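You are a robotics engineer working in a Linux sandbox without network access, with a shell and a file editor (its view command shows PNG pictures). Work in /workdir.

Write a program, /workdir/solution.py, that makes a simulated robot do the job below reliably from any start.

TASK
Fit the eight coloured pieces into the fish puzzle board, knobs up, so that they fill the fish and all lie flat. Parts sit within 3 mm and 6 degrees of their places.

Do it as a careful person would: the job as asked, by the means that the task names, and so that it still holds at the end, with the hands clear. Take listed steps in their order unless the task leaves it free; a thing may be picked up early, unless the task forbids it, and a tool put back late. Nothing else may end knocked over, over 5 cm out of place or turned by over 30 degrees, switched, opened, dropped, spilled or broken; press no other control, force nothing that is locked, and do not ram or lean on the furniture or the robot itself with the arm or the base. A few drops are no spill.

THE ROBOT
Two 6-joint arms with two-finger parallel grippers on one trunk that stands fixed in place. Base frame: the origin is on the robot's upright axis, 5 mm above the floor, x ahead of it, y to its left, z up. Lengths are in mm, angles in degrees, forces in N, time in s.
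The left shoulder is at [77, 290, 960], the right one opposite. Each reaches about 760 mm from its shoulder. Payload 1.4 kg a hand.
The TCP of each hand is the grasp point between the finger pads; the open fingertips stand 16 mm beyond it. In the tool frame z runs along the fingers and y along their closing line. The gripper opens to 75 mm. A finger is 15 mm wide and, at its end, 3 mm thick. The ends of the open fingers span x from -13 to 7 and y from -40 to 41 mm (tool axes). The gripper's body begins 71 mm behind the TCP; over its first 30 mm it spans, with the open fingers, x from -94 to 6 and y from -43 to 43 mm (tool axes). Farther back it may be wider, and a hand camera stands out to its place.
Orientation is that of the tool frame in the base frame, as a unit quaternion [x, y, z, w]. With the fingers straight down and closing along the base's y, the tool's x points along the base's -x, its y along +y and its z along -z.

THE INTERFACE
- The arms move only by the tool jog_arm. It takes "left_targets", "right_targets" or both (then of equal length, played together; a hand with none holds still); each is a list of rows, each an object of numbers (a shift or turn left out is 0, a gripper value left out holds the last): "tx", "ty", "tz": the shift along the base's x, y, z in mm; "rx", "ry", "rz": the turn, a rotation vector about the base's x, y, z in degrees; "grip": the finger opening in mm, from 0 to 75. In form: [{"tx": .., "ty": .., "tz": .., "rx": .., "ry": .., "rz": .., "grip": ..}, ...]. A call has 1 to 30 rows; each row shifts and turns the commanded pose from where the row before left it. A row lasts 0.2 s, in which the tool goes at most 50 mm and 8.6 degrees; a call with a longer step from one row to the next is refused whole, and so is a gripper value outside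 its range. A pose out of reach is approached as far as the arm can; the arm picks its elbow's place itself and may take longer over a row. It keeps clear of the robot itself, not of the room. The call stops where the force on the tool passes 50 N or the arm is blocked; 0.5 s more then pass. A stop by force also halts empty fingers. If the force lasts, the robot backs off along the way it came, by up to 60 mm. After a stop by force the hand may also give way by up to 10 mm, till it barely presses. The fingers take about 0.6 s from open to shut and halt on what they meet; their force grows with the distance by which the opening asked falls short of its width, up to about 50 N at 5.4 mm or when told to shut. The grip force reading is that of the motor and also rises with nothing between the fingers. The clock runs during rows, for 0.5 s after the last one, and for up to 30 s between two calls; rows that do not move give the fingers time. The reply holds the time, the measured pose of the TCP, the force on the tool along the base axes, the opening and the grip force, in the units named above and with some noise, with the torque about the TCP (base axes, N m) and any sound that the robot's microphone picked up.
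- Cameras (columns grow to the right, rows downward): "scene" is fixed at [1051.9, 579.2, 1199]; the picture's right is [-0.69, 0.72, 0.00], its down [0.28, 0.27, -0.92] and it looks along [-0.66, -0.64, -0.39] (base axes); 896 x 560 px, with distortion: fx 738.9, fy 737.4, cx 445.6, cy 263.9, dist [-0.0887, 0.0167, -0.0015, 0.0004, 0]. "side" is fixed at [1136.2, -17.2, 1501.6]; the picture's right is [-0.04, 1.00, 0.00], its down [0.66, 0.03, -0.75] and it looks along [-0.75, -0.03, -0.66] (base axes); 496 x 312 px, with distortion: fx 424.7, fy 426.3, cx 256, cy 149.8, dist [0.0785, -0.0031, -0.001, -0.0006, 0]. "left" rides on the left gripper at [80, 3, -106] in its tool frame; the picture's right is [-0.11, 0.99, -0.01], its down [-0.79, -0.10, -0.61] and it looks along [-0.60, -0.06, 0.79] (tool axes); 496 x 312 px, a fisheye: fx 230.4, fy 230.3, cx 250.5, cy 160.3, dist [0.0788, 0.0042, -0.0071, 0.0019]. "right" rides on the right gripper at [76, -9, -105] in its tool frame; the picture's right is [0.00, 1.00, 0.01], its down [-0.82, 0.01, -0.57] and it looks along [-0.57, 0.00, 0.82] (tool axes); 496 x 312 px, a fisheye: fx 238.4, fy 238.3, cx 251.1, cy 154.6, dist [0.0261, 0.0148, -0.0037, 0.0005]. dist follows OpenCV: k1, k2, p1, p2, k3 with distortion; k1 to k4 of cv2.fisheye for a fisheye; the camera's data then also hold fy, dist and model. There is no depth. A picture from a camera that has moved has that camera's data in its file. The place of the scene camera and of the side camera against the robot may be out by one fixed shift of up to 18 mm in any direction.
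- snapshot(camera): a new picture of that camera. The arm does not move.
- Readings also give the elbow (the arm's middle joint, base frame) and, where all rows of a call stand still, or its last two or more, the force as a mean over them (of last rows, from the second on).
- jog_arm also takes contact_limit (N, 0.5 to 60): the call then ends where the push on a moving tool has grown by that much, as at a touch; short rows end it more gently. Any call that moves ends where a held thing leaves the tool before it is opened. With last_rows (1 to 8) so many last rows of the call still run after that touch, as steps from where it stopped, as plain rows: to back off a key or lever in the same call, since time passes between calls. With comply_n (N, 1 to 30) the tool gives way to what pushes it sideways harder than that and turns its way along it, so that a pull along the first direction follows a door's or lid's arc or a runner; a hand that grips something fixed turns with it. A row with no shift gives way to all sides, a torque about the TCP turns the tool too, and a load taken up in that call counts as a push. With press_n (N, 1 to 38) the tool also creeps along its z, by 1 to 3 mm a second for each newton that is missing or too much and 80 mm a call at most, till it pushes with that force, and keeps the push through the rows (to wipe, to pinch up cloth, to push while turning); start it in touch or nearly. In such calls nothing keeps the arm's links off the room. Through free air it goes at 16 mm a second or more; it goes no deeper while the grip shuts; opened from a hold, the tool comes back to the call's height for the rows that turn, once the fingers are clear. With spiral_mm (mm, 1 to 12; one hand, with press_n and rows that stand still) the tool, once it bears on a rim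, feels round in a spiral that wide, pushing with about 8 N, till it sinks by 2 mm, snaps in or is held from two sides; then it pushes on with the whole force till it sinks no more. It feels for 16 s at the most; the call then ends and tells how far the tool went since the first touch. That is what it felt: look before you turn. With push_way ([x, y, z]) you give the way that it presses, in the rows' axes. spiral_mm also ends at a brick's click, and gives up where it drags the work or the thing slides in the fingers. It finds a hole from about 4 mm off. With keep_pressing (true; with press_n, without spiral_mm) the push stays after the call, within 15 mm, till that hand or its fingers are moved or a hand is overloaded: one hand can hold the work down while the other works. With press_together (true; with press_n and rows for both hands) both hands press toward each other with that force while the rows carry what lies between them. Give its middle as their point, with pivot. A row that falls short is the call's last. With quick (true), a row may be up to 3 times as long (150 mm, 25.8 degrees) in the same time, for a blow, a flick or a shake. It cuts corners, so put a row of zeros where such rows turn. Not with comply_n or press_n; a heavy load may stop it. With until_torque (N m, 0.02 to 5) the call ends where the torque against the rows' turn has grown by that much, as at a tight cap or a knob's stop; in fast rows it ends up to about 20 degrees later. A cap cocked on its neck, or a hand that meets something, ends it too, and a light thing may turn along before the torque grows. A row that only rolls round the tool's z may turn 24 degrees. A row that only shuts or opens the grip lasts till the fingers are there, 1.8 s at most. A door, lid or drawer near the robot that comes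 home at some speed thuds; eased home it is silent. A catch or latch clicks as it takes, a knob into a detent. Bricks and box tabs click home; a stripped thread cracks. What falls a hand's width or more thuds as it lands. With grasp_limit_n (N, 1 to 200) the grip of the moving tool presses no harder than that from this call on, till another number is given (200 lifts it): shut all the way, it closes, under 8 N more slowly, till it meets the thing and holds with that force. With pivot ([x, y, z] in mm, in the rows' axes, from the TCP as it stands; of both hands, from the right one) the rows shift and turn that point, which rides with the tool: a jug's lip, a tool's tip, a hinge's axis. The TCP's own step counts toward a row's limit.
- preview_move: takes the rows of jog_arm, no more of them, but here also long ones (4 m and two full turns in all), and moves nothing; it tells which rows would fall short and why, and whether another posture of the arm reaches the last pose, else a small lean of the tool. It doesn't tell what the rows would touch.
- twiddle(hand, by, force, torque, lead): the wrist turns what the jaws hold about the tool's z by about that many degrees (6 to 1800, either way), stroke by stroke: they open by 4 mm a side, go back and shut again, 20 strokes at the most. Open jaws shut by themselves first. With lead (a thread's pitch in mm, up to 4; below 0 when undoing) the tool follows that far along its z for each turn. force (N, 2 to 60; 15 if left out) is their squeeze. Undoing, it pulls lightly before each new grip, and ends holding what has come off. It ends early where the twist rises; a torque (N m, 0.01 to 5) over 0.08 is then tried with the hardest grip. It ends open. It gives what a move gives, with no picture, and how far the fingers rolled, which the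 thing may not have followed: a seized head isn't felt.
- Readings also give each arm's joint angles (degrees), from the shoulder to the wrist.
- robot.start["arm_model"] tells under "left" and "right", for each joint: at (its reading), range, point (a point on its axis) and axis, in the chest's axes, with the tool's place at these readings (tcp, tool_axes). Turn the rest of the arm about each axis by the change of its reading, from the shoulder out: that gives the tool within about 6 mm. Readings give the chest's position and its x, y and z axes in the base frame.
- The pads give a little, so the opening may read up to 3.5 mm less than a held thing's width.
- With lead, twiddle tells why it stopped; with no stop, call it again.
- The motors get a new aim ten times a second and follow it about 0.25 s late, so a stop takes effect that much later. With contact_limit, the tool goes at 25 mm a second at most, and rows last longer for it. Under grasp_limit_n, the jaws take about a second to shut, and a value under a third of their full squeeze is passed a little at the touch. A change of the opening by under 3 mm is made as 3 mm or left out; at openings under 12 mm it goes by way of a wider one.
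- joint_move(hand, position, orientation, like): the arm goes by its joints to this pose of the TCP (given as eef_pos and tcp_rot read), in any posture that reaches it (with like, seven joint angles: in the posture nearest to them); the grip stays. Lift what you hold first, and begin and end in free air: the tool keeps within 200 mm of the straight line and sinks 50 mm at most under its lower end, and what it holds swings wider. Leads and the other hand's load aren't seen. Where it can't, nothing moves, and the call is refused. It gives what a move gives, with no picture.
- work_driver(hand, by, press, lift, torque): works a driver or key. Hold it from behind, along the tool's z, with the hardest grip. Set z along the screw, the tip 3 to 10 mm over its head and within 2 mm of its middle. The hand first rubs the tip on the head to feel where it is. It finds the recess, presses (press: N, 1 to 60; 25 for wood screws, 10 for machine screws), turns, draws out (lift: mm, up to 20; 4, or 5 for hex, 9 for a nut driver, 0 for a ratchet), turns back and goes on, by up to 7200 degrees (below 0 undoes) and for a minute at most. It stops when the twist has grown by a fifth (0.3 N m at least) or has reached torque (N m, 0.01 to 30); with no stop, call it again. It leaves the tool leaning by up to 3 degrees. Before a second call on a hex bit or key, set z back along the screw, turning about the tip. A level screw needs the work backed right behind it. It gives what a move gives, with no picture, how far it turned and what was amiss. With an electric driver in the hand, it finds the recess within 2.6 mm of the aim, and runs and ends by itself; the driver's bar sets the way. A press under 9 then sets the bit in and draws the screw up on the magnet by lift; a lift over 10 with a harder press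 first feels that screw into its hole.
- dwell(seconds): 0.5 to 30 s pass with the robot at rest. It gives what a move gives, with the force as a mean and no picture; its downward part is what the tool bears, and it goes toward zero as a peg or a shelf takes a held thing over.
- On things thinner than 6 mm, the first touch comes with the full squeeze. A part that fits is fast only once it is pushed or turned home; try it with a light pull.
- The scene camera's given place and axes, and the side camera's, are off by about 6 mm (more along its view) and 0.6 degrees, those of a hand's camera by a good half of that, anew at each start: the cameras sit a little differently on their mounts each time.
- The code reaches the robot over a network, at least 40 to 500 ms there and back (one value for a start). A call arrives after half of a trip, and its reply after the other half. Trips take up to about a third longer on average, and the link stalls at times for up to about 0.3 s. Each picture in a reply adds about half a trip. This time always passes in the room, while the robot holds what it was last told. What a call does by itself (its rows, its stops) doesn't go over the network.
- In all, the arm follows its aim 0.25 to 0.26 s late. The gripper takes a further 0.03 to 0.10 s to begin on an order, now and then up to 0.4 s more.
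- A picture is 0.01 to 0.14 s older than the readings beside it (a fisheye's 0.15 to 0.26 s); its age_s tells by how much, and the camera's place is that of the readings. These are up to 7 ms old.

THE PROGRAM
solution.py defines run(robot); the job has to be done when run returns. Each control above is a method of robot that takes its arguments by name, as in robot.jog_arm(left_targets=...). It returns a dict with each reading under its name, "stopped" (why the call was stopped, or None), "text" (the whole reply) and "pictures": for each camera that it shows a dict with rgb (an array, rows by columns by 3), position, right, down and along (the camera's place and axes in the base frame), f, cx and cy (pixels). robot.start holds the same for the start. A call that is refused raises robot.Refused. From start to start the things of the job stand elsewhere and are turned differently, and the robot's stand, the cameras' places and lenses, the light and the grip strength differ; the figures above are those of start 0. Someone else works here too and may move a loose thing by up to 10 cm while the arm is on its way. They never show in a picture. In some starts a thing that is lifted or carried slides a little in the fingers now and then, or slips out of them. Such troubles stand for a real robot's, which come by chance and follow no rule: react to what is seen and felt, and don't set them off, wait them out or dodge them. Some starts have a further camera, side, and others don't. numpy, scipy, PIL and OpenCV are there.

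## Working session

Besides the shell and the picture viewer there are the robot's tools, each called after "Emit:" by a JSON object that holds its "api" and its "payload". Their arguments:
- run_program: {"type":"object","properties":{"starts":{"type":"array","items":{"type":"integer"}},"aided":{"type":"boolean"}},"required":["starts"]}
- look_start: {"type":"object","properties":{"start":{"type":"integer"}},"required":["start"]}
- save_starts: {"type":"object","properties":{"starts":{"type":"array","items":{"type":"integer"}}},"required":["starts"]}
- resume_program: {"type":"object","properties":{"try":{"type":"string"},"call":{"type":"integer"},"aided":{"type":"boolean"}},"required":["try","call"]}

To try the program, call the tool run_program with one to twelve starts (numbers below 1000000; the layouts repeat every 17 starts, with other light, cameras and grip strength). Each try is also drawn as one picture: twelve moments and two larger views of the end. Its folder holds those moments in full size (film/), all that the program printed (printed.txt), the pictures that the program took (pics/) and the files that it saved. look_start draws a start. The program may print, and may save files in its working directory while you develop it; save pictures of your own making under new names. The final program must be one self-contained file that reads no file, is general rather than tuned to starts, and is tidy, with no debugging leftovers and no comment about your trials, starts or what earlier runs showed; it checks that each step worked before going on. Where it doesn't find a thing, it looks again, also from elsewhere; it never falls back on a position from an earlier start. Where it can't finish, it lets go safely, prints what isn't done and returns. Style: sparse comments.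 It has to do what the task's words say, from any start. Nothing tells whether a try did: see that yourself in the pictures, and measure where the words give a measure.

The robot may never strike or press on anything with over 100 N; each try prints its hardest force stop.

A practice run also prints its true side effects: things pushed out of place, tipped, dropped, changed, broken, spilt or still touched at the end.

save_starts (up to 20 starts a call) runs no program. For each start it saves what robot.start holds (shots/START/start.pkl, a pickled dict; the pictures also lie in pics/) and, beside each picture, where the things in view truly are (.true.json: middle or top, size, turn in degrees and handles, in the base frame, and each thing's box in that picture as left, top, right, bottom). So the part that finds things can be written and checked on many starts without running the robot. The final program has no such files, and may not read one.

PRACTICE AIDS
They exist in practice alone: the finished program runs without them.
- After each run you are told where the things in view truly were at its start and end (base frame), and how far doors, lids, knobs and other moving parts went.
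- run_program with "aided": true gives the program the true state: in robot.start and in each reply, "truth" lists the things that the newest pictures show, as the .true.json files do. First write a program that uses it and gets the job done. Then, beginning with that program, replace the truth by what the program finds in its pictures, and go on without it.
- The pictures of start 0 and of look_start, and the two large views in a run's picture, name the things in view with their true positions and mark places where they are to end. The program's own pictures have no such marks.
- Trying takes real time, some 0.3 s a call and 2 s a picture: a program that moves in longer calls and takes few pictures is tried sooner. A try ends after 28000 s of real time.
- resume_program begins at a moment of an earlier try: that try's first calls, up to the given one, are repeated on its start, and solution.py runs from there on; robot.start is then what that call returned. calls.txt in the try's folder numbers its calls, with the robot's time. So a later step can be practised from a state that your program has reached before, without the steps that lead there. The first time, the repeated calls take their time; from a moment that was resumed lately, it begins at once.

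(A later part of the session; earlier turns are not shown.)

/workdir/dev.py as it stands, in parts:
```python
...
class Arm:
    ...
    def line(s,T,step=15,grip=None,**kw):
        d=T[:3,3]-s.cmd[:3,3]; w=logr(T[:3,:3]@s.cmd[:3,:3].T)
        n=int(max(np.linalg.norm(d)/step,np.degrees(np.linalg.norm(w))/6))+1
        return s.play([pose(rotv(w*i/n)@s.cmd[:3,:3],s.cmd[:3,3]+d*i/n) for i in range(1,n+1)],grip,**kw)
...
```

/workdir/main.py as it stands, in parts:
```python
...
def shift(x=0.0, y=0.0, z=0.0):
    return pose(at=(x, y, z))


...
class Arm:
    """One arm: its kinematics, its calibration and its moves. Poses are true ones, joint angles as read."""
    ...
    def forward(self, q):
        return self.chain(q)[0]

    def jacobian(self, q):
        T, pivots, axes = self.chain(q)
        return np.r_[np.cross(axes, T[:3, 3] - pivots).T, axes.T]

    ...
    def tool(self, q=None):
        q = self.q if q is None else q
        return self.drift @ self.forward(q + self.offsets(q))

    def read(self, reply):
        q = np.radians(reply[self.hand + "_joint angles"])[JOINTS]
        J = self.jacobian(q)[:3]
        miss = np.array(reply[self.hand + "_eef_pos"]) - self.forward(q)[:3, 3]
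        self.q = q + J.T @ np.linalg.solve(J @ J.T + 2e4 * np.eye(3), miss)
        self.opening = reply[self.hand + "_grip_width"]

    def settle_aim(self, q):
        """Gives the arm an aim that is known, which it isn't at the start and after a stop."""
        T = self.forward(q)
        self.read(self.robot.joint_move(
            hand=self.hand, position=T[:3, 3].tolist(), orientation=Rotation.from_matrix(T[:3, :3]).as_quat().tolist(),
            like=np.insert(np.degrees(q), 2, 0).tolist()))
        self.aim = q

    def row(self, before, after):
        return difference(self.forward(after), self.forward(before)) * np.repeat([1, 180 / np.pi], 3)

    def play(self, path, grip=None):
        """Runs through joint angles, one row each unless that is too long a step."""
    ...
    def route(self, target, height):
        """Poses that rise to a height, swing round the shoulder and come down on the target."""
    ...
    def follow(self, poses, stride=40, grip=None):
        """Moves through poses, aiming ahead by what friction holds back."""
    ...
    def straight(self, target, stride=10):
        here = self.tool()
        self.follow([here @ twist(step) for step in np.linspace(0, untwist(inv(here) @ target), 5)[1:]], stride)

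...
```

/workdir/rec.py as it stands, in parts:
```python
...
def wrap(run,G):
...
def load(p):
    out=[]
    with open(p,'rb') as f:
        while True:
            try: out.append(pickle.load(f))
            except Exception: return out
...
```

```bash
cd /workdir && cat > solution.py <<'EOF'
import sys; sys.path.append('/workdir')
import rec, main
from main import *
def run0(robot):
    main.trace=lambda *a:None; main.keep=lambda **k:None
    robot.start['chest position']=np.round(robot.start['chest position']); robot.start['chest axes']=np.eye(3)
    a=Arm(robot,'right'); a.settle_aim(a.q); L=[]
    def go(tag,path):
        a.play(path); L.append((tag,np.degrees(np.array(path)),np.degrees(a.q),robot.last['right_force'],robot.last['right_torque']))
    for qd in ([30,52,34,68,90,0],[30,25,95,52,90,0]):
        q0=np.radians(qd); print(a.forward(q0)[:3,3])
        a.follow(a.route(a.forward(q0),950))
        c=a.q.copy()
        for i in range(6): go('still',[c])
        for j in (2,3,1):
            amp={1:2.6,2:1.6,3:1.6}[j]
            for d in np.r_[np.linspace(0,1,9)[1:],np.linspace(1,-1,17)[1:],np.linspace(-1,.5,13)[1:]]:
                go(f'ramp{j}',[c+np.eye(6)[j]*np.radians(d*amp)])
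            go('back',[c])
        c=a.q.copy()
        for A in (.8,-.8,1,-1,1.2,-1.2,1.2,-1.2,1.5,-1.5,1.5,-1.5,2,-2):
            c[3]=a.q[3]
            go('pulse',[c,c+np.eye(6)[3]*np.radians(A),c.copy()])
    import pickle; pickle.dump(L,open('L.pkl','wb'))
run=rec.wrap(run0,{})
EOF
python -c "
import pickle,types
from main import *
a=Arm(types.SimpleNamespace(start=pickle.load(open('shots/0/start.pkl','rb'))),'right')
for qd in ([30,52,34,68,90,0],[30,25,95,52,90,0]): print(a.forward(np.radians(qd))[:3,3])"
```

```text
[522.60132403 -32.7425616  964.31967007]
[ 375.06478939 -118.01653951  884.77580869]
```

```bash
cd /workdir && sed -i 's/(\[30,52,34,68,90,0\],\[30,25,95,52,90,0\])/([0,63,34,57,90,0],[0,28,95,52,90,0])/' solution.py && grep -n "for qd" solution.py
```

```text
10:    for qd in ([0,63,34,57,90,0],[0,28,95,52,90,0]):
```

Emit:
{"api": "run_program", "payload": {"starts": [0,4], "aided": true}}

```text
start 0: the program ran to its end; ended at 225 s after 265 calls; force stops 0; side effects: none; picture: runs/014_start0/film.png
truly, at the start (base frame, mm): fish puzzle board middle [557.0, -109.0, 756.0], turned -92.0 degrees; yellow puzzle piece middle [578.0, -299.0, 759.0], turned 102.0 degrees; teal puzzle piece middle [366.0, 190.0, 759.0], turned 99.0 degrees; white puzzle piece middle [460.0, -390.0, 759.0], turned -103.0 degrees; orange puzzle piece middle [400.0, -216.0, 759.0], turned 137.0 degrees; blue puzzle piece middle [595.0, -397.0, 759.0], turned 28.0 degrees; red puzzle piece middle [403.0, -3.0, 759.0], turned 174.0 degrees; green puzzle piece middle [441.0, 158.0, 759.0], turned -64.0 degrees; purple puzzle piece middle [518.0, 373.0, 759.0], turned 160.0 degrees; flat table carton first short flap middle [651.0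, 200.0, 814.0], turned to -0.0 degrees (shut 0.0, open 110.0); flat table carton back long flap middle [635.0, 274.0, 818.0], turned to -0.0 degrees (shut 0.0, open 110.0); flat table carton front long flap middle [687.0, 267.0, 818.0], turned to -0.0 degrees (shut 0.0, open 110.0)
truly, at the end (base frame, mm): fish puzzle board middle [557.0, -109.0, 756.0], turned -92.0 degrees; yellow puzzle piece middle [578.0, -299.0, 759.0], turned 102.0 degrees; teal puzzle piece middle [366.0, 190.0, 759.0], turned 99.0 degrees; white puzzle piece middle [460.0, -390.0, 759.0], turned -103.0 degrees; orange puzzle piece middle [400.0, -216.0, 759.0], turned 137.0 degrees; blue puzzle piece middle [595.0, -397.0, 759.0], turned 28.0 degrees; red puzzle piece middle [403.0, -3.0, 759.0], turned 174.0 degrees; green puzzle piece middle [441.0, 158.0, 759.0], turned -64.0 degrees; purple puzzle piece middle [518.0, 373.0, 759.0], turned 160.0 degrees; flat table carton first short flap middle [651.0, 200.0, 814.0], turned to -0.0 degrees (shut 0.0, open 110.0); flat table carton back long flap middle [635.0, 274.0, 818.0], turned to -0.0 degrees (shut 0.0, open 110.0); pale pink wrapping sheet middle [818.0, -266.0, 750.0], its own corners [[943.0, -327.0, 747.0], [922.0, -172.0, 758.0], [694.0, -205.0, 753.0], [714.0, -358.0, 751.0]], 100% lying open; carving wrapped in paper middle [802.0, -150.0, 760.0], turned 178.0 degrees; flat table carton front long flap middle [687.0, 267.0, 818.0], turned to -0.0 degrees (shut 0.0, open 110.0); pale pink wrapping sheet middle [843.0, -303.0, 758.0], its own corners [[918.0, -421.0, 758.0], [924.0, -192.0, 772.0], [766.0, -186.0, 773.0], [761.0, -415.0, 745.0]], 100% lying open
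truly, parts that move: flat table carton first short flap turns from 0 (shut) to 110 (open) degrees: -0 at the start, -0 to -0 on the way, -0 at the end; flat table carton back long flap turns from 0 (shut) to 110 (open) degrees: -0 at the start, -0 to -0 on the way, -0 at the end; flat table carton front long flap turns from 0 (shut) to 110 (open) degrees: -0 at the start, -0 to -0 on the way, -0 at the end
[ 631.43 -299.92  874.29]
[ 419.14 -299.94  866.8 ]
calls 265 clock 224.8 real 139 cpu 1

start 4: the program ran to its end; ended at 221 s after 265 calls; force stops 0; side effects: none; picture: runs/014_start4/film.png
truly, at the start (base frame, mm): fish puzzle board middle [365.0, -179.0, 758.0], turned -7.0 degrees; yellow puzzle piece middle [224.0, -419.0, 762.0], turned -85.0 degrees; teal puzzle piece middle [408.0, 164.0, 762.0], turned 6.0 degrees; white puzzle piece middle [442.0, -421.0, 762.0], turned 69.0 degrees; orange puzzle piece middle [396.0, 311.0, 762.0], turned -72.0 degrees; blue puzzle piece middle [317.0, 49.0, 762.0], turned -79.0 degrees; red puzzle piece middle [250.0, -345.0, 762.0], turned 89.0 degrees; green puzzle piece middle [508.0, 26.0, 762.0], turned 101.0 degrees; purple puzzle piece middle [327.0, -449.0, 762.0], turned -126.0 degrees; tall table carton first short flap middle [618.0, 444.0, 881.0], turned to -0.0 degrees (shut 0.0, open 110.0); flat table carton back long flap middle [541.0, 205.0, 815.0], turned to -0.0 degrees (shut 0.0, open 110.0); flat table carton second short flap middle [584.0, 260.0, 810.0], turned to -0.0 degrees (shut 0.0, open 110.0); tall table carton back long flap middle [646.0, 487.0, 886.0], turned to -0.0 degrees (shut 0.0, open 110.0); tall table carton front long flap middle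 [667.0, 430.0, 886.0], turned to -0.0 degrees (shut 0.0, open 110.0); flat table carton front long flap middle [587.0, 190.0, 815.0], turned to -0.0 degrees (shut 0.0, open 110.0); flat table carton middle [564.0, 197.0, 778.0], turned 72.0 degrees
truly, at the end (base frame, mm): fish puzzle board middle [365.0, -179.0, 758.0], turned -7.0 degrees; yellow puzzle piece middle [224.0, -419.0, 762.0], turned -85.0 degrees; teal puzzle piece middle [408.0, 164.0, 762.0], turned 6.0 degrees; white puzzle piece middle [442.0, -421.0, 762.0], turned 69.0 degrees; orange puzzle piece middle [396.0, 311.0, 762.0], turned -72.0 degrees; blue puzzle piece middle [317.0, 49.0, 762.0], turned -79.0 degrees; red puzzle piece middle [250.0, -345.0, 762.0], turned 89.0 degrees; green puzzle piece middle [508.0, 26.0, 762.0], turned 101.0 degrees; purple puzzle piece middle [327.0, -449.0, 762.0], turned -126.0 degrees; carving wrapped in paper middle [634.0, -240.0, 763.0], turned 168.0 degrees; pale pink wrapping sheet middle [630.0, -357.0, 752.0], its own corners [[744.0, -438.0, 748.0], [749.0, -281.0, 759.0], [518.0, -277.0, 755.0], [512.0, -431.0, 753.0]], 100% lying open; pale pink wrapping sheet middle [649.0, -397.0, 760.0], its own corners [[705.0, -526.0, 759.0], [747.0, -300.0, 774.0], [592.0, -270.0, 775.0], [551.0, -495.0, 747.0]], 100% lying open; tall table carton first short flap middle [618.0, 444.0, 881.0], turned to -0.0 degrees (shut 0.0, open 110.0); pale pink wrapping sheet middle [710.0, -400.0, 750.0], its own corners [[771.0, -525.0, 747.0], [800.0, -298.0, 764.0], [648.0, -276.0, 747.0], [618.0, -504.0, 747.0]], 100% lying open; flat table carton back long flap middle [541.0, 205.0, 815.0], turned to -0.0 degrees (shut 0.0, open 110.0); flat table carton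 second short flap middle [584.0, 260.0, 810.0], turned to -0.0 degrees (shut 0.0, open 110.0)
truly, parts that move: tall table carton first short flap turns from 0 (shut) to 110 (open) degrees: -0 at the start, -0 to -0 on the way, -0 at the end; flat table carton back long flap turns from 0 (shut) to 110 (open) degrees: -0 at the start, -0 to -0 on the way, -0 at the end; flat table carton second short flap turns from 0 (shut) to 110 (open) degrees: -0 at the start, -0 to -0 on the way, -0 at the end; tall table carton back long flap turns from 0 (shut) to 110 (open) degrees: -0 at the start, -0 to -0 on the way, -0 at the end; tall table carton front long flap turns from 0 (shut) to 110 (open) degrees: -0 at the start, -0 to -0 on the way, -0 at the end; flat table carton front long flap turns from 0 (shut) to 110 (open) degrees: -0 at the start, -0 to -0 on the way, -0 at the end
[ 631.5  -299.92  874.25]
[ 419.24 -299.94  866.77]
calls 265 clock 221.3 real 137 cpu 1
```

```bash
cd /workdir && cat > t8.py <<'EOF'
import pickle,numpy as np,sys,cv2
def plot(series,w=900,h=230,lim=2.8,title=''):
    im=np.full((h,w,3),255,np.uint8)
    for g in np.arange(-3,3.1,1): cv2.line(im,(0,int(h/2-g/lim*h/2)),(w,int(h/2-g/lim*h/2)),(220,220,220),1)
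    for y,c in series:
        p=np.c_[np.linspace(0,w-1,len(y)),h/2-np.array(y)/lim*h/2]
        cv2.polylines(im,[np.rint(p*16).astype(np.int32)],False,c,1,cv2.LINE_AA,4)
    cv2.putText(im,title,(5,15),0,.5,(0,0,0)); cv2.rectangle(im,(0,0),(w-1,h-1),(0,0,0)); return im
rows=[]
for run in sys.argv[1:]:
    L=pickle.load(open(f'runs/{run}/L.pkl','rb')); n=len(L)//2
    for j in (1,2,3):
        r=[]
        for part in (L[:n],L[n:]):
            c=part[0][1][0]; q=np.array([l[2] for l in part])-c; a=np.array([l[1][len(l[1])//2] for l in part])-c
            r.append(plot([(a[:,j],(255,0,0)),(q[:,j],(0,0,255))],title=f'{run} j{j+1}',h=190))
        rows.append(np.hstack(r))
cv2.imwrite('my/c.png',np.vstack(rows))
EOF
python t8.py 014_start0 014_start4
```

```text
(no output)
```

View /workdir/my/c.png

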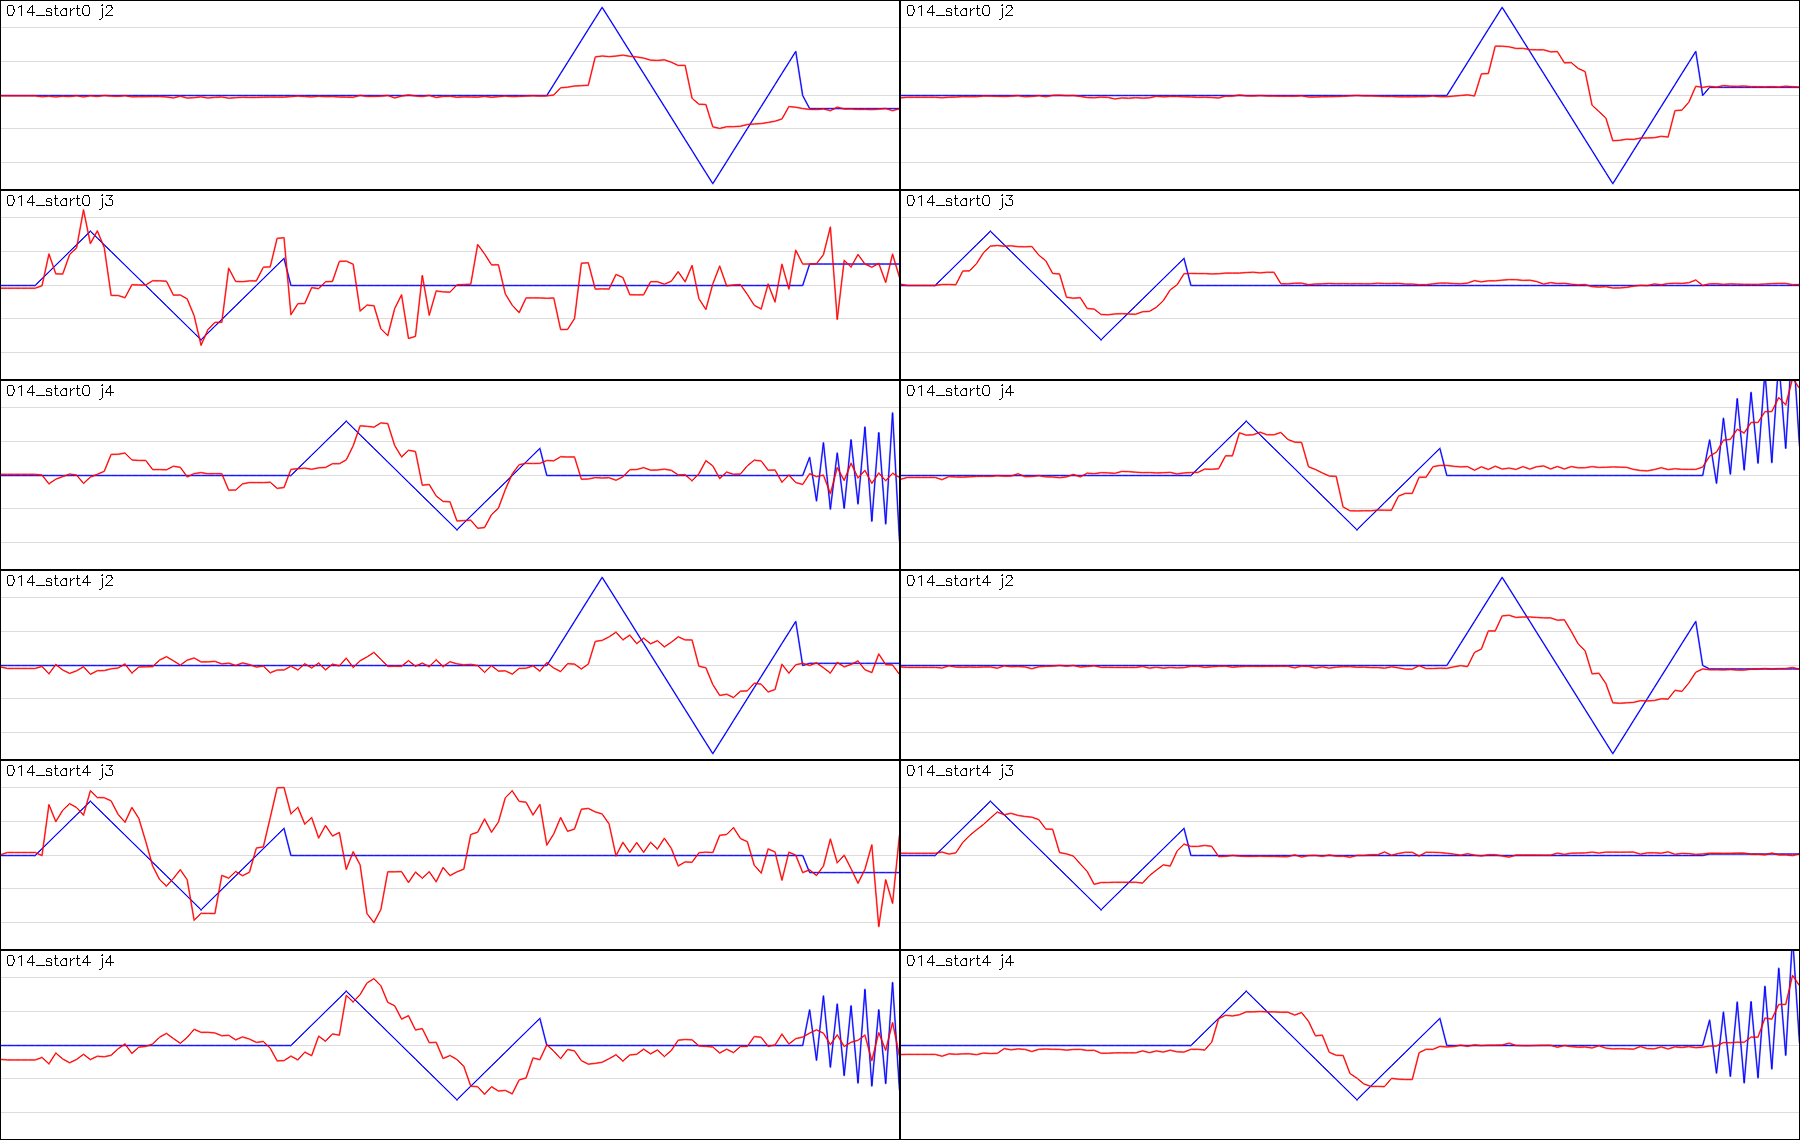

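```bash
cd /workdir
cat > t9.py <<'EOF'
import pickle,numpy as np,sys,cv2,types,rec
from main import *
sys.argv=sys.argv[:1]+['014_start0']; from t8 import plot
a=Arm(types.SimpleNamespace(start=pickle.load(open('shots/0/start.pkl','rb'))),'right')
rows=[]
for run in ('014_start0','014_start4'):
    L=pickle.load(open(f'runs/{run}/L.pkl','rb')); n=len(L)//2
    tau=np.array([a.jacobian(np.radians(l[2])).T@np.r_[np.array(l[3])/1000,l[4]] for l in L]); e=np.array([l[1][-1]-l[2] for l in L])
    K=[-(tau[n:,j]@e[n:,j])/(e[n:,j]@e[n:,j]) for j in range(6)]; print(np.array(K),'Nm/deg', 'noise still',tau[:6].std(0),tau[n:n+6].std(0))
    for j in (1,2,3):
        rows.append(np.hstack([plot([(e[s,j],(255,0,0)),(-tau[s,j]/K[j],(0,150,0)),(np.array([l[2][j] for l in L[s]])-L[s][0][2][j],(0,0,255))],title=f'{run} j{j+1}',h=190,lim=2.2) for s in (slice(0,n),slice(n,None))]))
cv2.imwrite('my/c.png',np.vstack(rows))
EOF
python t9.py
```

```text
[ 0.51  0.08  2.02  0.56 -0.7   1.75] Nm/deg noise still [0.27 0.27 0.2  0.1  0.07 0.02] [0.11 0.16 0.14 0.08 0.06 0.03]
[ 0.16  0.3   1.79  0.23 -0.2  -0.13] Nm/deg noise still [0.26 0.21 0.34 0.35 0.07 0.03] [0.17 0.17 0.21 0.12 0.08 0.04]
```

View /workdir/my/c.png

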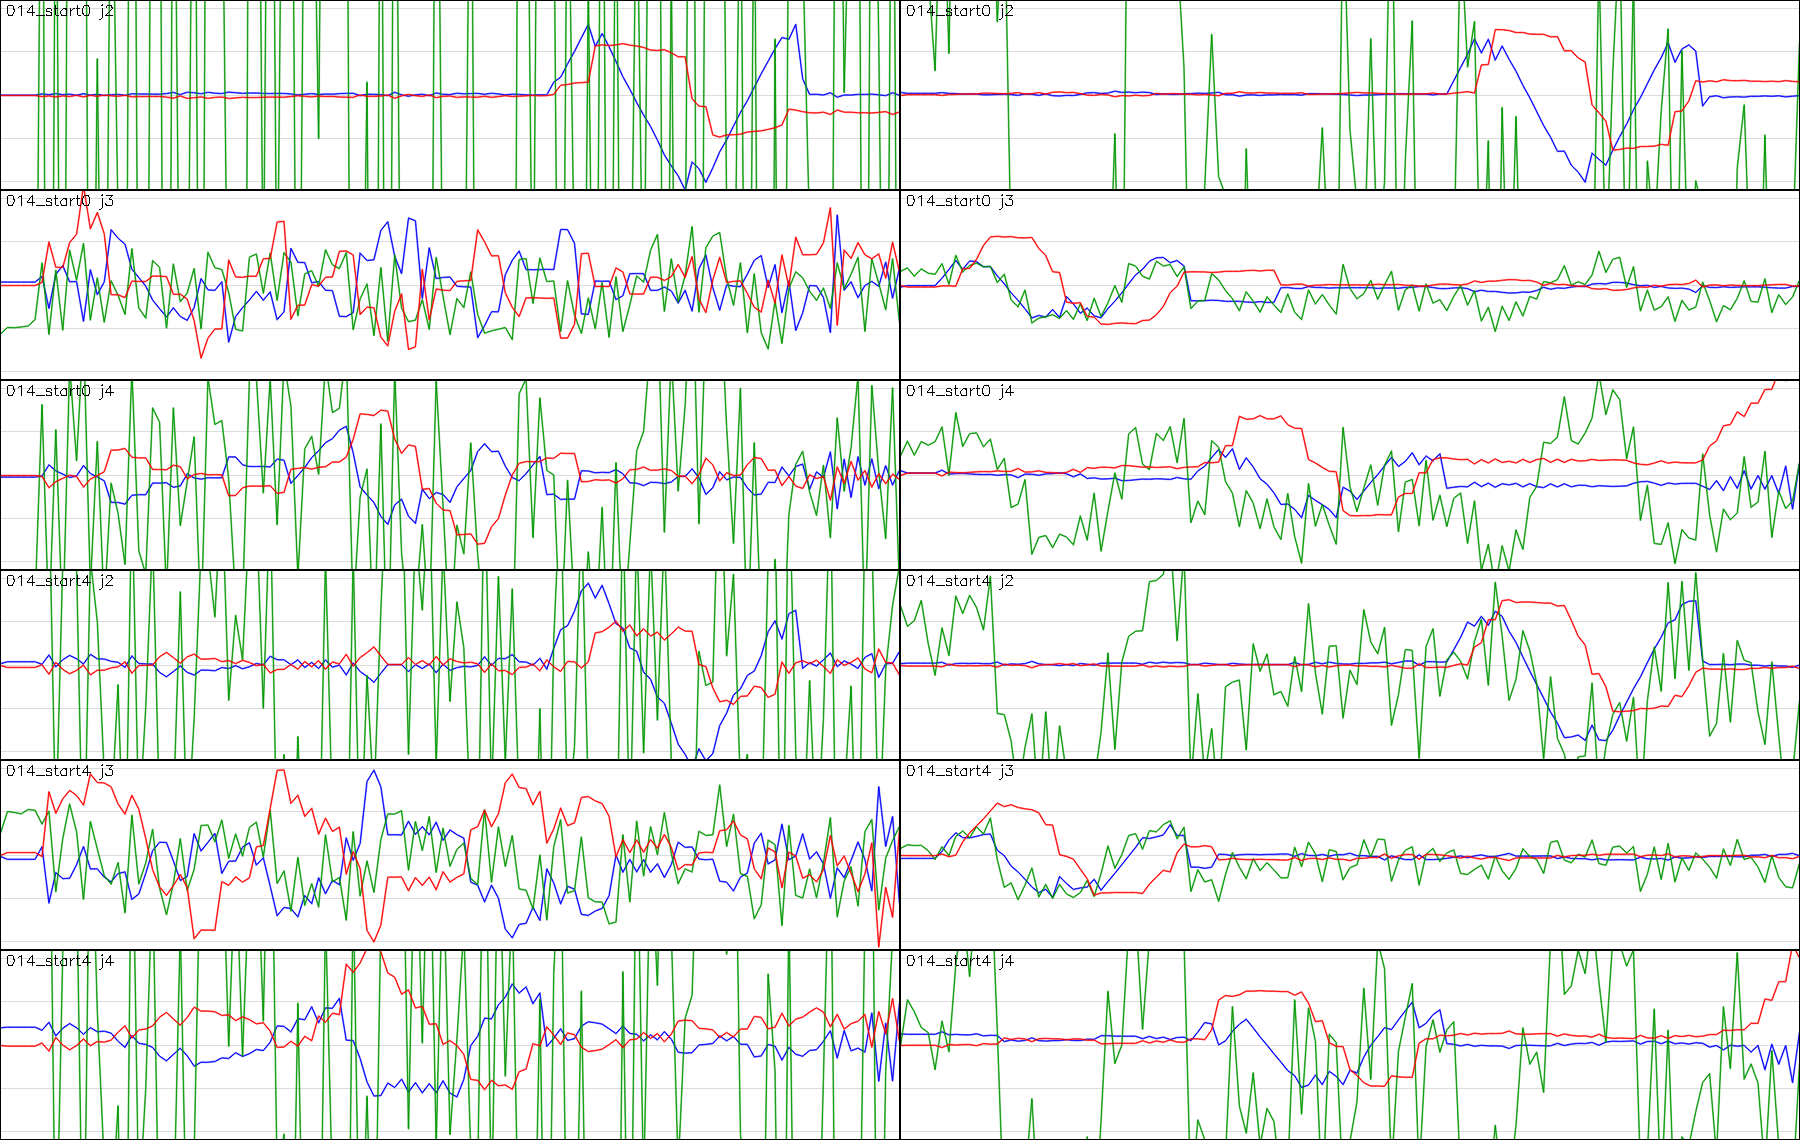

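```bash
cd /workdir && cat > t9.py <<'EOF'
import pickle,numpy as np,sys,cv2,types,rec
from main import *
a=Arm(types.SimpleNamespace(start=pickle.load(open('shots/0/start.pkl','rb'))),'right')
for run in ('014_start0','014_start4'):
    L=pickle.load(open(f'runs/{run}/L.pkl','rb')); n=len(L)//2; L=L[n:]
    for tag in ('still','ramp3','ramp1','pulse'):
        F=np.array([l[3] for l in L if l[0]==tag])
        if tag.startswith('ramp'):
            f=F[:,0]; print(tag,'std',F.std(0),'diffstd',np.diff(F,axis=0).std(0)); print('  up  ',f[:7],'| down',f[11:23]); print('  down',f[8:15][::-1],'| up  ',f[24:36][::-1])
        else: print(tag,F[:,0],F.std(0))
EOF
python t9.py
```

```text
still [1.2 2.2 1.2 2.  1.6 1.9] [0.38 0.34 0.51]
ramp3 std [1.69 0.6  0.53] diffstd [2.47 0.75 0.75]
  up   [-1.6 -2.3  1.8  1.3 -0.5 -1.2 -3. ] | down [-2.6 -3.5 -0.8 -3.2 -4.6 -0.1 -2.5 -1.4 -2.6 -3.6  2.9 -0.3]
  down [-3.2 -0.8 -3.5 -2.6 -1.  -3.2 -1.6] | up   [-1.5 -2.6  0.7 -3.  -0.3 -0.5 -3.1  1.3  0.5 -1.7  0.7 -0.6]
ramp1 std [3.15 0.51 1.15] diffstd [2.24 0.76 1.05]
  up   [-1.1 -0.7 -3.6 -1.2 -5.2 -3.6 -6.2] | down [-1.2 -0.8  1.7  1.5  1.7  4.   1.7  1.4  1.8  3.   5.4  3.1]
  down [ 1.5  1.7 -0.8 -1.2 -4.1 -2.7 -4.9] | up   [-3.4 -3.4 -2.8 -5.  -2.2 -3.7 -3.7 -0.5 -2.8  2.8  0.7  4.3]
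pulse [-2.2 -4.4 -2.  -2.7 -1.9  0.8 -2.  -1.7  1.4 -3.5 -1.  -2.1 -1.3  0.7] [1.56 0.59 0.54]
still [ 0.1  1.   0.8  0.5  0.4 -0.4] [0.46 0.52 0.43]
ramp3 std [1.74 0.52 0.66] diffstd [2.29 0.74 0.87]
  up   [-1.8 -2.3 -2.8 -4.9 -2.7  0.7 -1.7] | down [-1.8 -3.1 -2.8  1.2 -1.2  1.1  0.5 -3.2  0.7  0.4 -2.8 -1.7]
  down [ 1.2 -2.8 -3.1 -1.8 -1.3 -2.3 -1. ] | up   [-0.5  0.4 -0.2 -3.1  1.   0.5 -0.3 -3.1  1.9  2.4 -0.6  1.6]
ramp1 std [2.05 0.51 1.55] diffstd [2.15 0.77 1.08]
  up   [ 0.7 -2.9 -2.7 -2.5 -2.2 -3.3 -1.4] | down [-0.4 -0.4 -1.3  2.2  3.4  0.6  0.8  1.6  1.2  2.7  0.8 -0.2]
  down [ 2.2 -1.3 -0.4 -0.4  0.5 -1.8 -3.2] | up   [-1.1 -2.3 -1.8 -3.9  0.5 -3.3  1.1 -2.3 -3.2  1.9  1.7  2.1]
pulse [-0.6 -2.6  0.8 -0.6  2.1 -0.7 -0.3 -1.1 -2.9 -0.1 -2.2 -2.6 -3.2 -0.7] [1.45 0.48 0.68]
```

```bash
cd /workdir && cat > solution.py <<'EOF'
import sys; sys.path.append('/workdir')
import rec, main
from main import *
def run0(robot):
    main.trace=lambda *a:None; main.keep=lambda **k:None
    robot.start['chest position']=np.round(robot.start['chest position']); robot.start['chest axes']=np.eye(3)
    a=Arm(robot,'right'); a.settle_aim(a.q); L=[]
    keys = "tx", "ty", "tz", "rx", "ry", "rz"
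    def log(tag): L.append((tag,np.degrees(a.aim),np.degrees(a.q),robot.last['right_force'],robot.last['right_torque'],robot.clock))
    def go(tag,path,**kw):
        aims=[a.aim,*path]
        rows=[dict(zip(keys,np.round(a.row(p,q),9).tolist())) for p,q in zip(aims,aims[1:])]
        a.read(robot.jog_arm(right_targets=rows,**kw)); a.aim=aims[-1]; log(tag)
    q0=np.radians([0,45,62,58,90,0]); print(a.forward(q0)[:3,3])
    a.follow(a.route(a.forward(q0),950)); c=a.q.copy(); E=np.radians(np.eye(6)); N=14
    go('x',[c])
    for i in range(N): go('still',[c])
    for i in range(N): go('tiny',[c+E[3]*.003*(-1)**i])
    for i in range(N): go('small',[c+E[3]*.04*(-1)**i])
    for i in range(N): go('j6',[c+E[5]*.3*(-1)**i])
    for i in range(N): go('j1',[c+E[0]*.1*(-1)**i])
    go('x',[c])
    for i in range(N): go('net0',[c+E[3]*.5*(-1)**i,c])
    for i in range(N): go('net0still',[c+E[3]*.5*(-1)**i,c,c,c])
    for i in range(N): go('quick',[c+E[3]*.5*(-1)**i,c],quick=True)
    for i in range(N): a.settle_aim(c+E[3]*.15*(-1)**i); log('jm')
    for i in range(N): go('still2',[a.aim])
    import pickle; pickle.dump(L,open('L.pkl','wb'))
run=rec.wrap(run0,{})
EOF
```

```text
(no output)
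```

Emit:
{"api": "run_program", "payload": {"starts": [0], "aided": true}}

```text
start 0: the program ran to its end; ended at 127 s after 144 calls; force stops 0; side effects: none; picture: runs/015_start0/film.png
truly, at the start (base frame, mm): fish puzzle board middle [557.0, -109.0, 756.0], turned -92.0 degrees; yellow puzzle piece middle [578.0, -299.0, 759.0], turned 102.0 degrees; teal puzzle piece middle [366.0, 190.0, 759.0], turned 99.0 degrees; white puzzle piece middle [460.0, -390.0, 759.0], turned -103.0 degrees; orange puzzle piece middle [400.0, -216.0, 759.0], turned 137.0 degrees; blue puzzle piece middle [595.0, -397.0, 759.0], turned 28.0 degrees; red puzzle piece middle [403.0, -3.0, 759.0], turned 174.0 degrees; green puzzle piece middle [441.0, 158.0, 759.0], turned -64.0 degrees; purple puzzle piece middle [518.0, 373.0, 759.0], turned 160.0 degrees; flat table carton first short flap middle [651.0, 200.0, 814.0], turned to -0.0 degrees (shut 0.0, open 110.0); flat table carton back long flap middle [635.0, 274.0, 818.0], turned to -0.0 degrees (shut 0.0, open 110.0); flat table carton front long flap middle [687.0, 267.0, 818.0], turned to -0.0 degrees (shut 0.0, open 110.0)
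truly, at the end (base frame, mm): fish puzzle board middle [557.0, -109.0, 756.0], turned -92.0 degrees; yellow puzzle piece middle [578.0, -299.0, 759.0], turned 102.0 degrees; teal puzzle piece middle [366.0, 190.0, 759.0], turned 99.0 degrees; white puzzle piece middle [460.0, -390.0, 759.0], turned -103.0 degrees; orange puzzle piece middle [400.0, -216.0, 759.0], turned 137.0 degrees; blue puzzle piece middle [595.0, -397.0, 759.0], turned 28.0 degrees; red puzzle piece middle [403.0, -3.0, 759.0], turned 174.0 degrees; green puzzle piece middle [441.0, 158.0, 759.0], turned -64.0 degrees; purple puzzle piece middle [518.0, 373.0, 759.0], turned 160.0 degrees; pale pink wrapping sheet middle [818.0, -266.0, 750.0], its own corners [[943.0, -327.0, 747.0], [922.0, -172.0, 758.0], [694.0, -205.0, 753.0], [714.0, -358.0, 751.0]], 100% lying open; carving wrapped in paper middle [802.0, -150.0, 760.0], turned 178.0 degrees; pale pink wrapping sheet middle [843.0, -303.0, 758.0], its own corners [[918.0, -421.0, 758.0], [924.0, -192.0, 772.0], [766.0, -186.0, 773.0], [761.0, -415.0, 745.0]], 100% lying open; pale pink wrapping sheet middle [904.0, -297.0, 748.0], its own corners [[985.0, -410.0, 746.0], [976.0, -180.0, 762.0], [822.0, -184.0, 745.0], [831.0, -415.0, 745.0]], 100% lying open; flat table carton first short flap middle [651.0, 200.0, 814.0], turned to -0.0 degrees (shut 0.0, open 110.0); flat table carton back long flap middle [635.0, 274.0, 818.0], turned to -0.0 degrees (shut 0.0, open 110.0); flat table carton front long flap middle [687.0, 267.0, 818.0], turned to -0.0 degrees (shut 0.0, open 110.0)
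truly, parts that move: flat table carton first short flap turns from 0 (shut) to 110 (open) degrees: -0 at the start, -0 to -0 on the way, -0 at the end; flat table carton back long flap turns from 0 (shut) to 110 (open) degrees: -0 at the start, -0 to -0 on the way, -0 at the end; flat table carton front long flap turns from 0 (shut) to 110 (open) degrees: -0 at the start, -0 to -0 on the way, -0 at the end
[ 538.13 -299.93  888.95]
calls 144 clock 127.5 real 74 cpu 1
```

```bash
cd /workdir && cat > t9.py <<'EOF'
import pickle,numpy as np,sys,cv2,types,rec
from main import *
a=Arm(types.SimpleNamespace(start=pickle.load(open('shots/0/start.pkl','rb'))),'right')
L=pickle.load(open(f'runs/{sys.argv[1]}/L.pkl','rb'))
for tag in dict.fromkeys(l[0] for l in L):
    S=[l for l in L if l[0]==tag]; F=np.array([l[3] for l in S]); q=np.array([l[2] for l in S])
    print(tag,F.std(0),'q3sd %.2f'%q[:,2].std(),F[:,0],'dt %.2f'%np.diff([l[5] for l in S]).mean())
EOF
python t9.py 015_start0
```

```text
x [2.   0.3  0.35] q3sd 0.20 [-4.3 -0.3] dt 54.20
still [0.61 0.55 0.48] q3sd 0.00 [-3.6 -4.1 -3.  -4.7 -3.7 -4.9 -4.4 -3.2 -4.3 -4.4 -4.2 -4.1 -3.1 -3.1] dt 0.76
tiny [2.87 0.41 1.16] q3sd 0.15 [-3.9 -3.3 -4.8 -1.1  0.3  1.5  2.   3.1  2.8  2.9  2.   4.9  1.7  3.4] dt 0.78
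small [1.01 0.42 0.48] q3sd 0.00 [-1.3 -1.8 -0.6  0.1 -0.4  0.1 -0.4 -1.   1.2 -0.6 -0.2 -0.3  2.5 -0.3] dt 0.76
j6 [1.38 0.52 0.41] q3sd 0.00 [ 0.4  1.3  0.7  0.4  0.   0.2  3.3  2.9  3.3  1.7  1.8 -1.4 -0.2 -0.3] dt 0.75
j1 [1.33 0.53 0.51] q3sd 0.00 [-1.3 -2.1 -0.7 -3.4  0.  -0.3 -1.   0.7  0.5 -2.4  0.2  0.2  0.  -3.3] dt 0.76
net0 [2.19 0.64 0.94] q3sd 0.06 [-3.8 -0.1 -4.5 -2.6 -0.9 -2.4 -2.3 -1.2  3.3 -0.4 -0.9 -5.9 -3.2 -3.8] dt 0.97
net0still [2.68 0.55 0.93] q3sd 0.32 [-4.2 -4.1  1.7 -1.5  2.8  4.9  1.1  2.8 -1.2  1.8 -0.8 -1.4  3.8  1.2] dt 1.36
quick [2.56 0.35 0.89] q3sd 0.13 [-2.8 -1.  -3.1  1.  -6.1 -3.3 -2.7  2.4 -4.1  1.2 -5.1 -0.9 -0.7  2. ] dt 0.98
jm [3.04 0.44 1.06] q3sd 0.17 [-1.8 -3.6  3.4 -2.3  3.5 -1.8  3.5 -3.9  2.2 -3.5  2.3 -3.1  2.9 -4. ] dt 0.75
still2 [0.7  0.24 0.55] q3sd 0.00 [-2.4 -3.9 -4.8 -2.8 -2.7 -2.1 -2.4 -2.8 -2.4 -2.8 -2.9 -3.4 -3.2 -2.3] dt 0.76
```

```bash
cd /workdir && cat > solution.py <<'EOF'
import sys; sys.path.append('/workdir')
import rec, main, types
from main import *
def run0(robot):
    main.trace=lambda *a:None; main.keep=lambda **k:None
    S=rec.load('/workdir/runs/013_start4/calls.pkl')[0][2]
    a=Arm(types.SimpleNamespace(start=S),'right'); a.robot=robot; a.read(robot.start); a.settle_aim(a.q)
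    T0=a.forward(np.radians([-48.0, 23.3, 133.0, 35.5, 84.7, 25.9]))
    for dz in (40,12,6,3,0,-3):
        a.straight(shift(z=45)@T0); a.straight(shift(z=dz)@T0); out=[]
        z=a.tool()[2,3]; F=robot.last['right_force']
        for s in (-1,1,-1,1):
            b=a.q; a.play([b,b+np.radians([0,0,0,s*1.9,0,0]),b]); out.append(np.degrees(a.q-b)[3])
        print(dz,round(z,1),F,np.array(out))
run=rec.wrap(run0,{})
EOF
```

```text
(no output)
```

Emit:
{"api": "resume_program", "payload": {"try": "013_start4", "call": 58, "aided": true}}

```text
start 4: the program ran to its end; ended at 178 s after 37 calls; force stops 0; side effects: the hand isn't clear of fish head; picture: runs/016_start4/film.png
truly, at the start (base frame, mm): fish puzzle board middle [365.0, -179.0, 758.0], turned -7.0 degrees; yellow puzzle piece middle [224.0, -419.0, 762.0], turned -85.0 degrees; teal puzzle piece middle [408.0, 164.0, 762.0], turned 6.0 degrees; white puzzle piece middle [442.0, -421.0, 762.0], turned 69.0 degrees; orange puzzle piece middle [396.0, 311.0, 762.0], turned -72.0 degrees; blue puzzle piece middle [317.0, 49.0, 762.0], turned -79.0 degrees; red puzzle piece middle [250.0, -345.0, 762.0], turned 89.0 degrees; green puzzle piece middle [508.0, 26.0, 762.0], turned 101.0 degrees; purple puzzle piece middle [327.0, -449.0, 762.0], turned -126.0 degrees; tall table carton first short flap middle [618.0, 444.0, 881.0], turned to -0.0 degrees (shut 0.0, open 110.0); flat table carton back long flap middle [541.0, 205.0, 815.0], turned to -0.0 degrees (shut 0.0, open 110.0); flat table carton second short flap middle [584.0, 260.0, 810.0], turned to -0.0 degrees (shut 0.0, open 110.0); tall table carton back long flap middle [646.0, 487.0, 886.0], turned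 to -0.0 degrees (shut 0.0, open 110.0); tall table carton front long flap middle [667.0, 430.0, 886.0], turned to -0.0 degrees (shut 0.0, open 110.0); flat table carton front long flap middle [587.0, 190.0, 815.0], turned to -0.0 degrees (shut 0.0, open 110.0); flat table carton middle [564.0, 197.0, 778.0], turned 72.0 degrees
truly, at the end (base frame, mm): fish puzzle board middle [365.0, -179.0, 758.0], turned -7.0 degrees; yellow puzzle piece middle [223.0, -419.0, 762.0], turned -85.0 degrees; teal puzzle piece middle [408.0, 164.0, 762.0], turned 6.0 degrees; white puzzle piece middle [442.0, -421.0, 762.0], turned 69.0 degrees; orange puzzle piece middle [396.0, 311.0, 762.0], turned -72.0 degrees; blue puzzle piece middle [317.0, 49.0, 762.0], turned -79.0 degrees; red puzzle piece middle [250.0, -345.0, 762.0], turned 89.0 degrees; green puzzle piece middle [508.0, 26.0, 762.0], turned 101.0 degrees; purple puzzle piece middle [327.0, -449.0, 762.0], turned -126.0 degrees; tall table carton first short flap middle [618.0, 444.0, 881.0], turned to -0.0 degrees (shut 0.0, open 110.0); tall table carton back long flap middle [646.0, 487.0, 886.0], turned to -0.0 degrees (shut 0.0, open 110.0); flat table carton back long flap middle [541.0, 205.0, 815.0], turned to -0.0 degrees (shut 0.0, open 110.0); flat table carton second short flap middle [584.0, 260.0, 810.0], turned to -0.0 degrees (shut 0.0, open 110.0); tall table carton front long flap middle [667.0, 430.0, 886.0], turned to -0.0 degrees (shut 0.0, open 110.0); tall table carton middle [657.0, 459.0, 813.0], turned 20.0 degrees; flat table carton middle [564.0, 197.0, 778.0], turned 72.0 degrees
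truly, parts that move: tall table carton first short flap turns from 0 (shut) to 110 (open) degrees: -0 at the start, -0 to -0 on the way, -0 at the end; flat table carton back long flap turns from 0 (shut) to 110 (open) degrees: -0 at the start, -0 to -0 on the way, -0 at the end; flat table carton second short flap turns from 0 (shut) to 110 (open) degrees: -0 at the start, -0 to -0 on the way, -0 at the end; tall table carton back long flap turns from 0 (shut) to 110 (open) degrees: -0 at the start, -0 to -0 on the way, -0 at the end; tall table carton front long flap turns from 0 (shut) to 110 (open) degrees: -0 at the start, -0 to -0 on the way, -0 at the end; flat table carton front long flap turns from 0 (shut) to 110 (open) degrees: -0 at the start, -0 to -0 on the way, -0 at the end; flat table carton first short flap turns from 0 (shut) to 110 (open) degrees: -0 at the start, -0 to -0 on the way, -0 at the end
40 815.8 [0.6, 0.8, 2.4] [-0.34  0.5  -0.34  0.59]
12 787.6 [-0.5, 0.7, 3.5] [-0.59  0.38 -0.51  0.39]
6 782.9 [0.0, 0.4, 2.6] [-0.59  0.44 -0.28  0.35]
3 779.4 [-0.5, 0.2, 1.8] [-0.41  0.46 -0.48  0.35]
0 777.7 [0.0, -0.4, 3.4] [ 0.11  0.06 -0.01  0.02]
-3 777.5 [-1.3, -0.5, 6.7] [ 0.28  0.34 -0.27  0.05]
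calls 37 clock 177.9 real 31 cpu 1
```

```bash
cd /workdir
python - <<'EOF'
import pickle,glob,re,rec,numpy as np,cv2
seen=set()
def walk(o):
    if isinstance(o,dict):
        if 'text' in o and isinstance(o['text'],str):
            for l in o['text'].splitlines():
                if not re.match(r'(clock|left_|right_|chest|right joints|left joints)',l):
                    k=re.sub(r'[-\d.]+','#',l)[:200]
                    if k not in seen: seen.add(k); print('T:',l[:260],'| stopped',o.get('stopped'))
        else:
            for v in o.values(): walk(v)
    elif isinstance(o,(list,tuple)):
        for v in o: walk(v)
for f in glob.glob('runs/*/log.pkl')+glob.glob('runs/01[23]*/calls.pkl'): walk(rec.load(f))
for i in range(17):
    import json
    T=[]
    for f in glob.glob(f'shots/{i}/pics/*.true.json')+glob.glob(f'shots/{i+17}/pics/*.true.json'):
        t=json.load(open(f)); T+=t if isinstance(t,list) else t['things']
    if i==0: print([x for x in T if 'sheet' in x['name']][0], {x['name'] for x in T})
EOF
grep -h -i -o ".\{80\}would meet.\{100\}" runs/*/printed.txt runs/*/calls.txt | head -3
```

```text
T: left hand out of reach, approached as far as the arm can: row 1 (row 1: the arm would meet the robot's body; short by 6.0 mm and 2.0 degrees) | stopped None
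T: right hand out of reach, approached as far as the arm can: row 4 (row 4: the arm would meet the robot's body; short by 3.0 mm and 5.0 degrees) | stopped None
T: right hand out of reach, approached as far as the arm can: row 13 (row 13: joint 6 at its end (1 is at the shoulder); short by 1.0 mm and 4.0 degrees) | stopped None
T: right hand out of reach, approached as far as the arm can: row 7 (row 7: the arm can't take that pose from this posture; short by 3.0 mm and 3.0 degrees) | stopped None
T: stopped in row 5 (right hand): the force on the tool changed by as much as was asked; the commanded pose now lies on the row's line, as far along as the tool got | stopped stopped in row 5 (right hand): the force on the tool changed by as much as was asked; the commanded pose now lies on the row's line, as far along as the tool got
T: taken | stopped NoneTraceback (most recent call last):
  File "<stdin>", line 20, in <module>
IndexError: list index out of range
```

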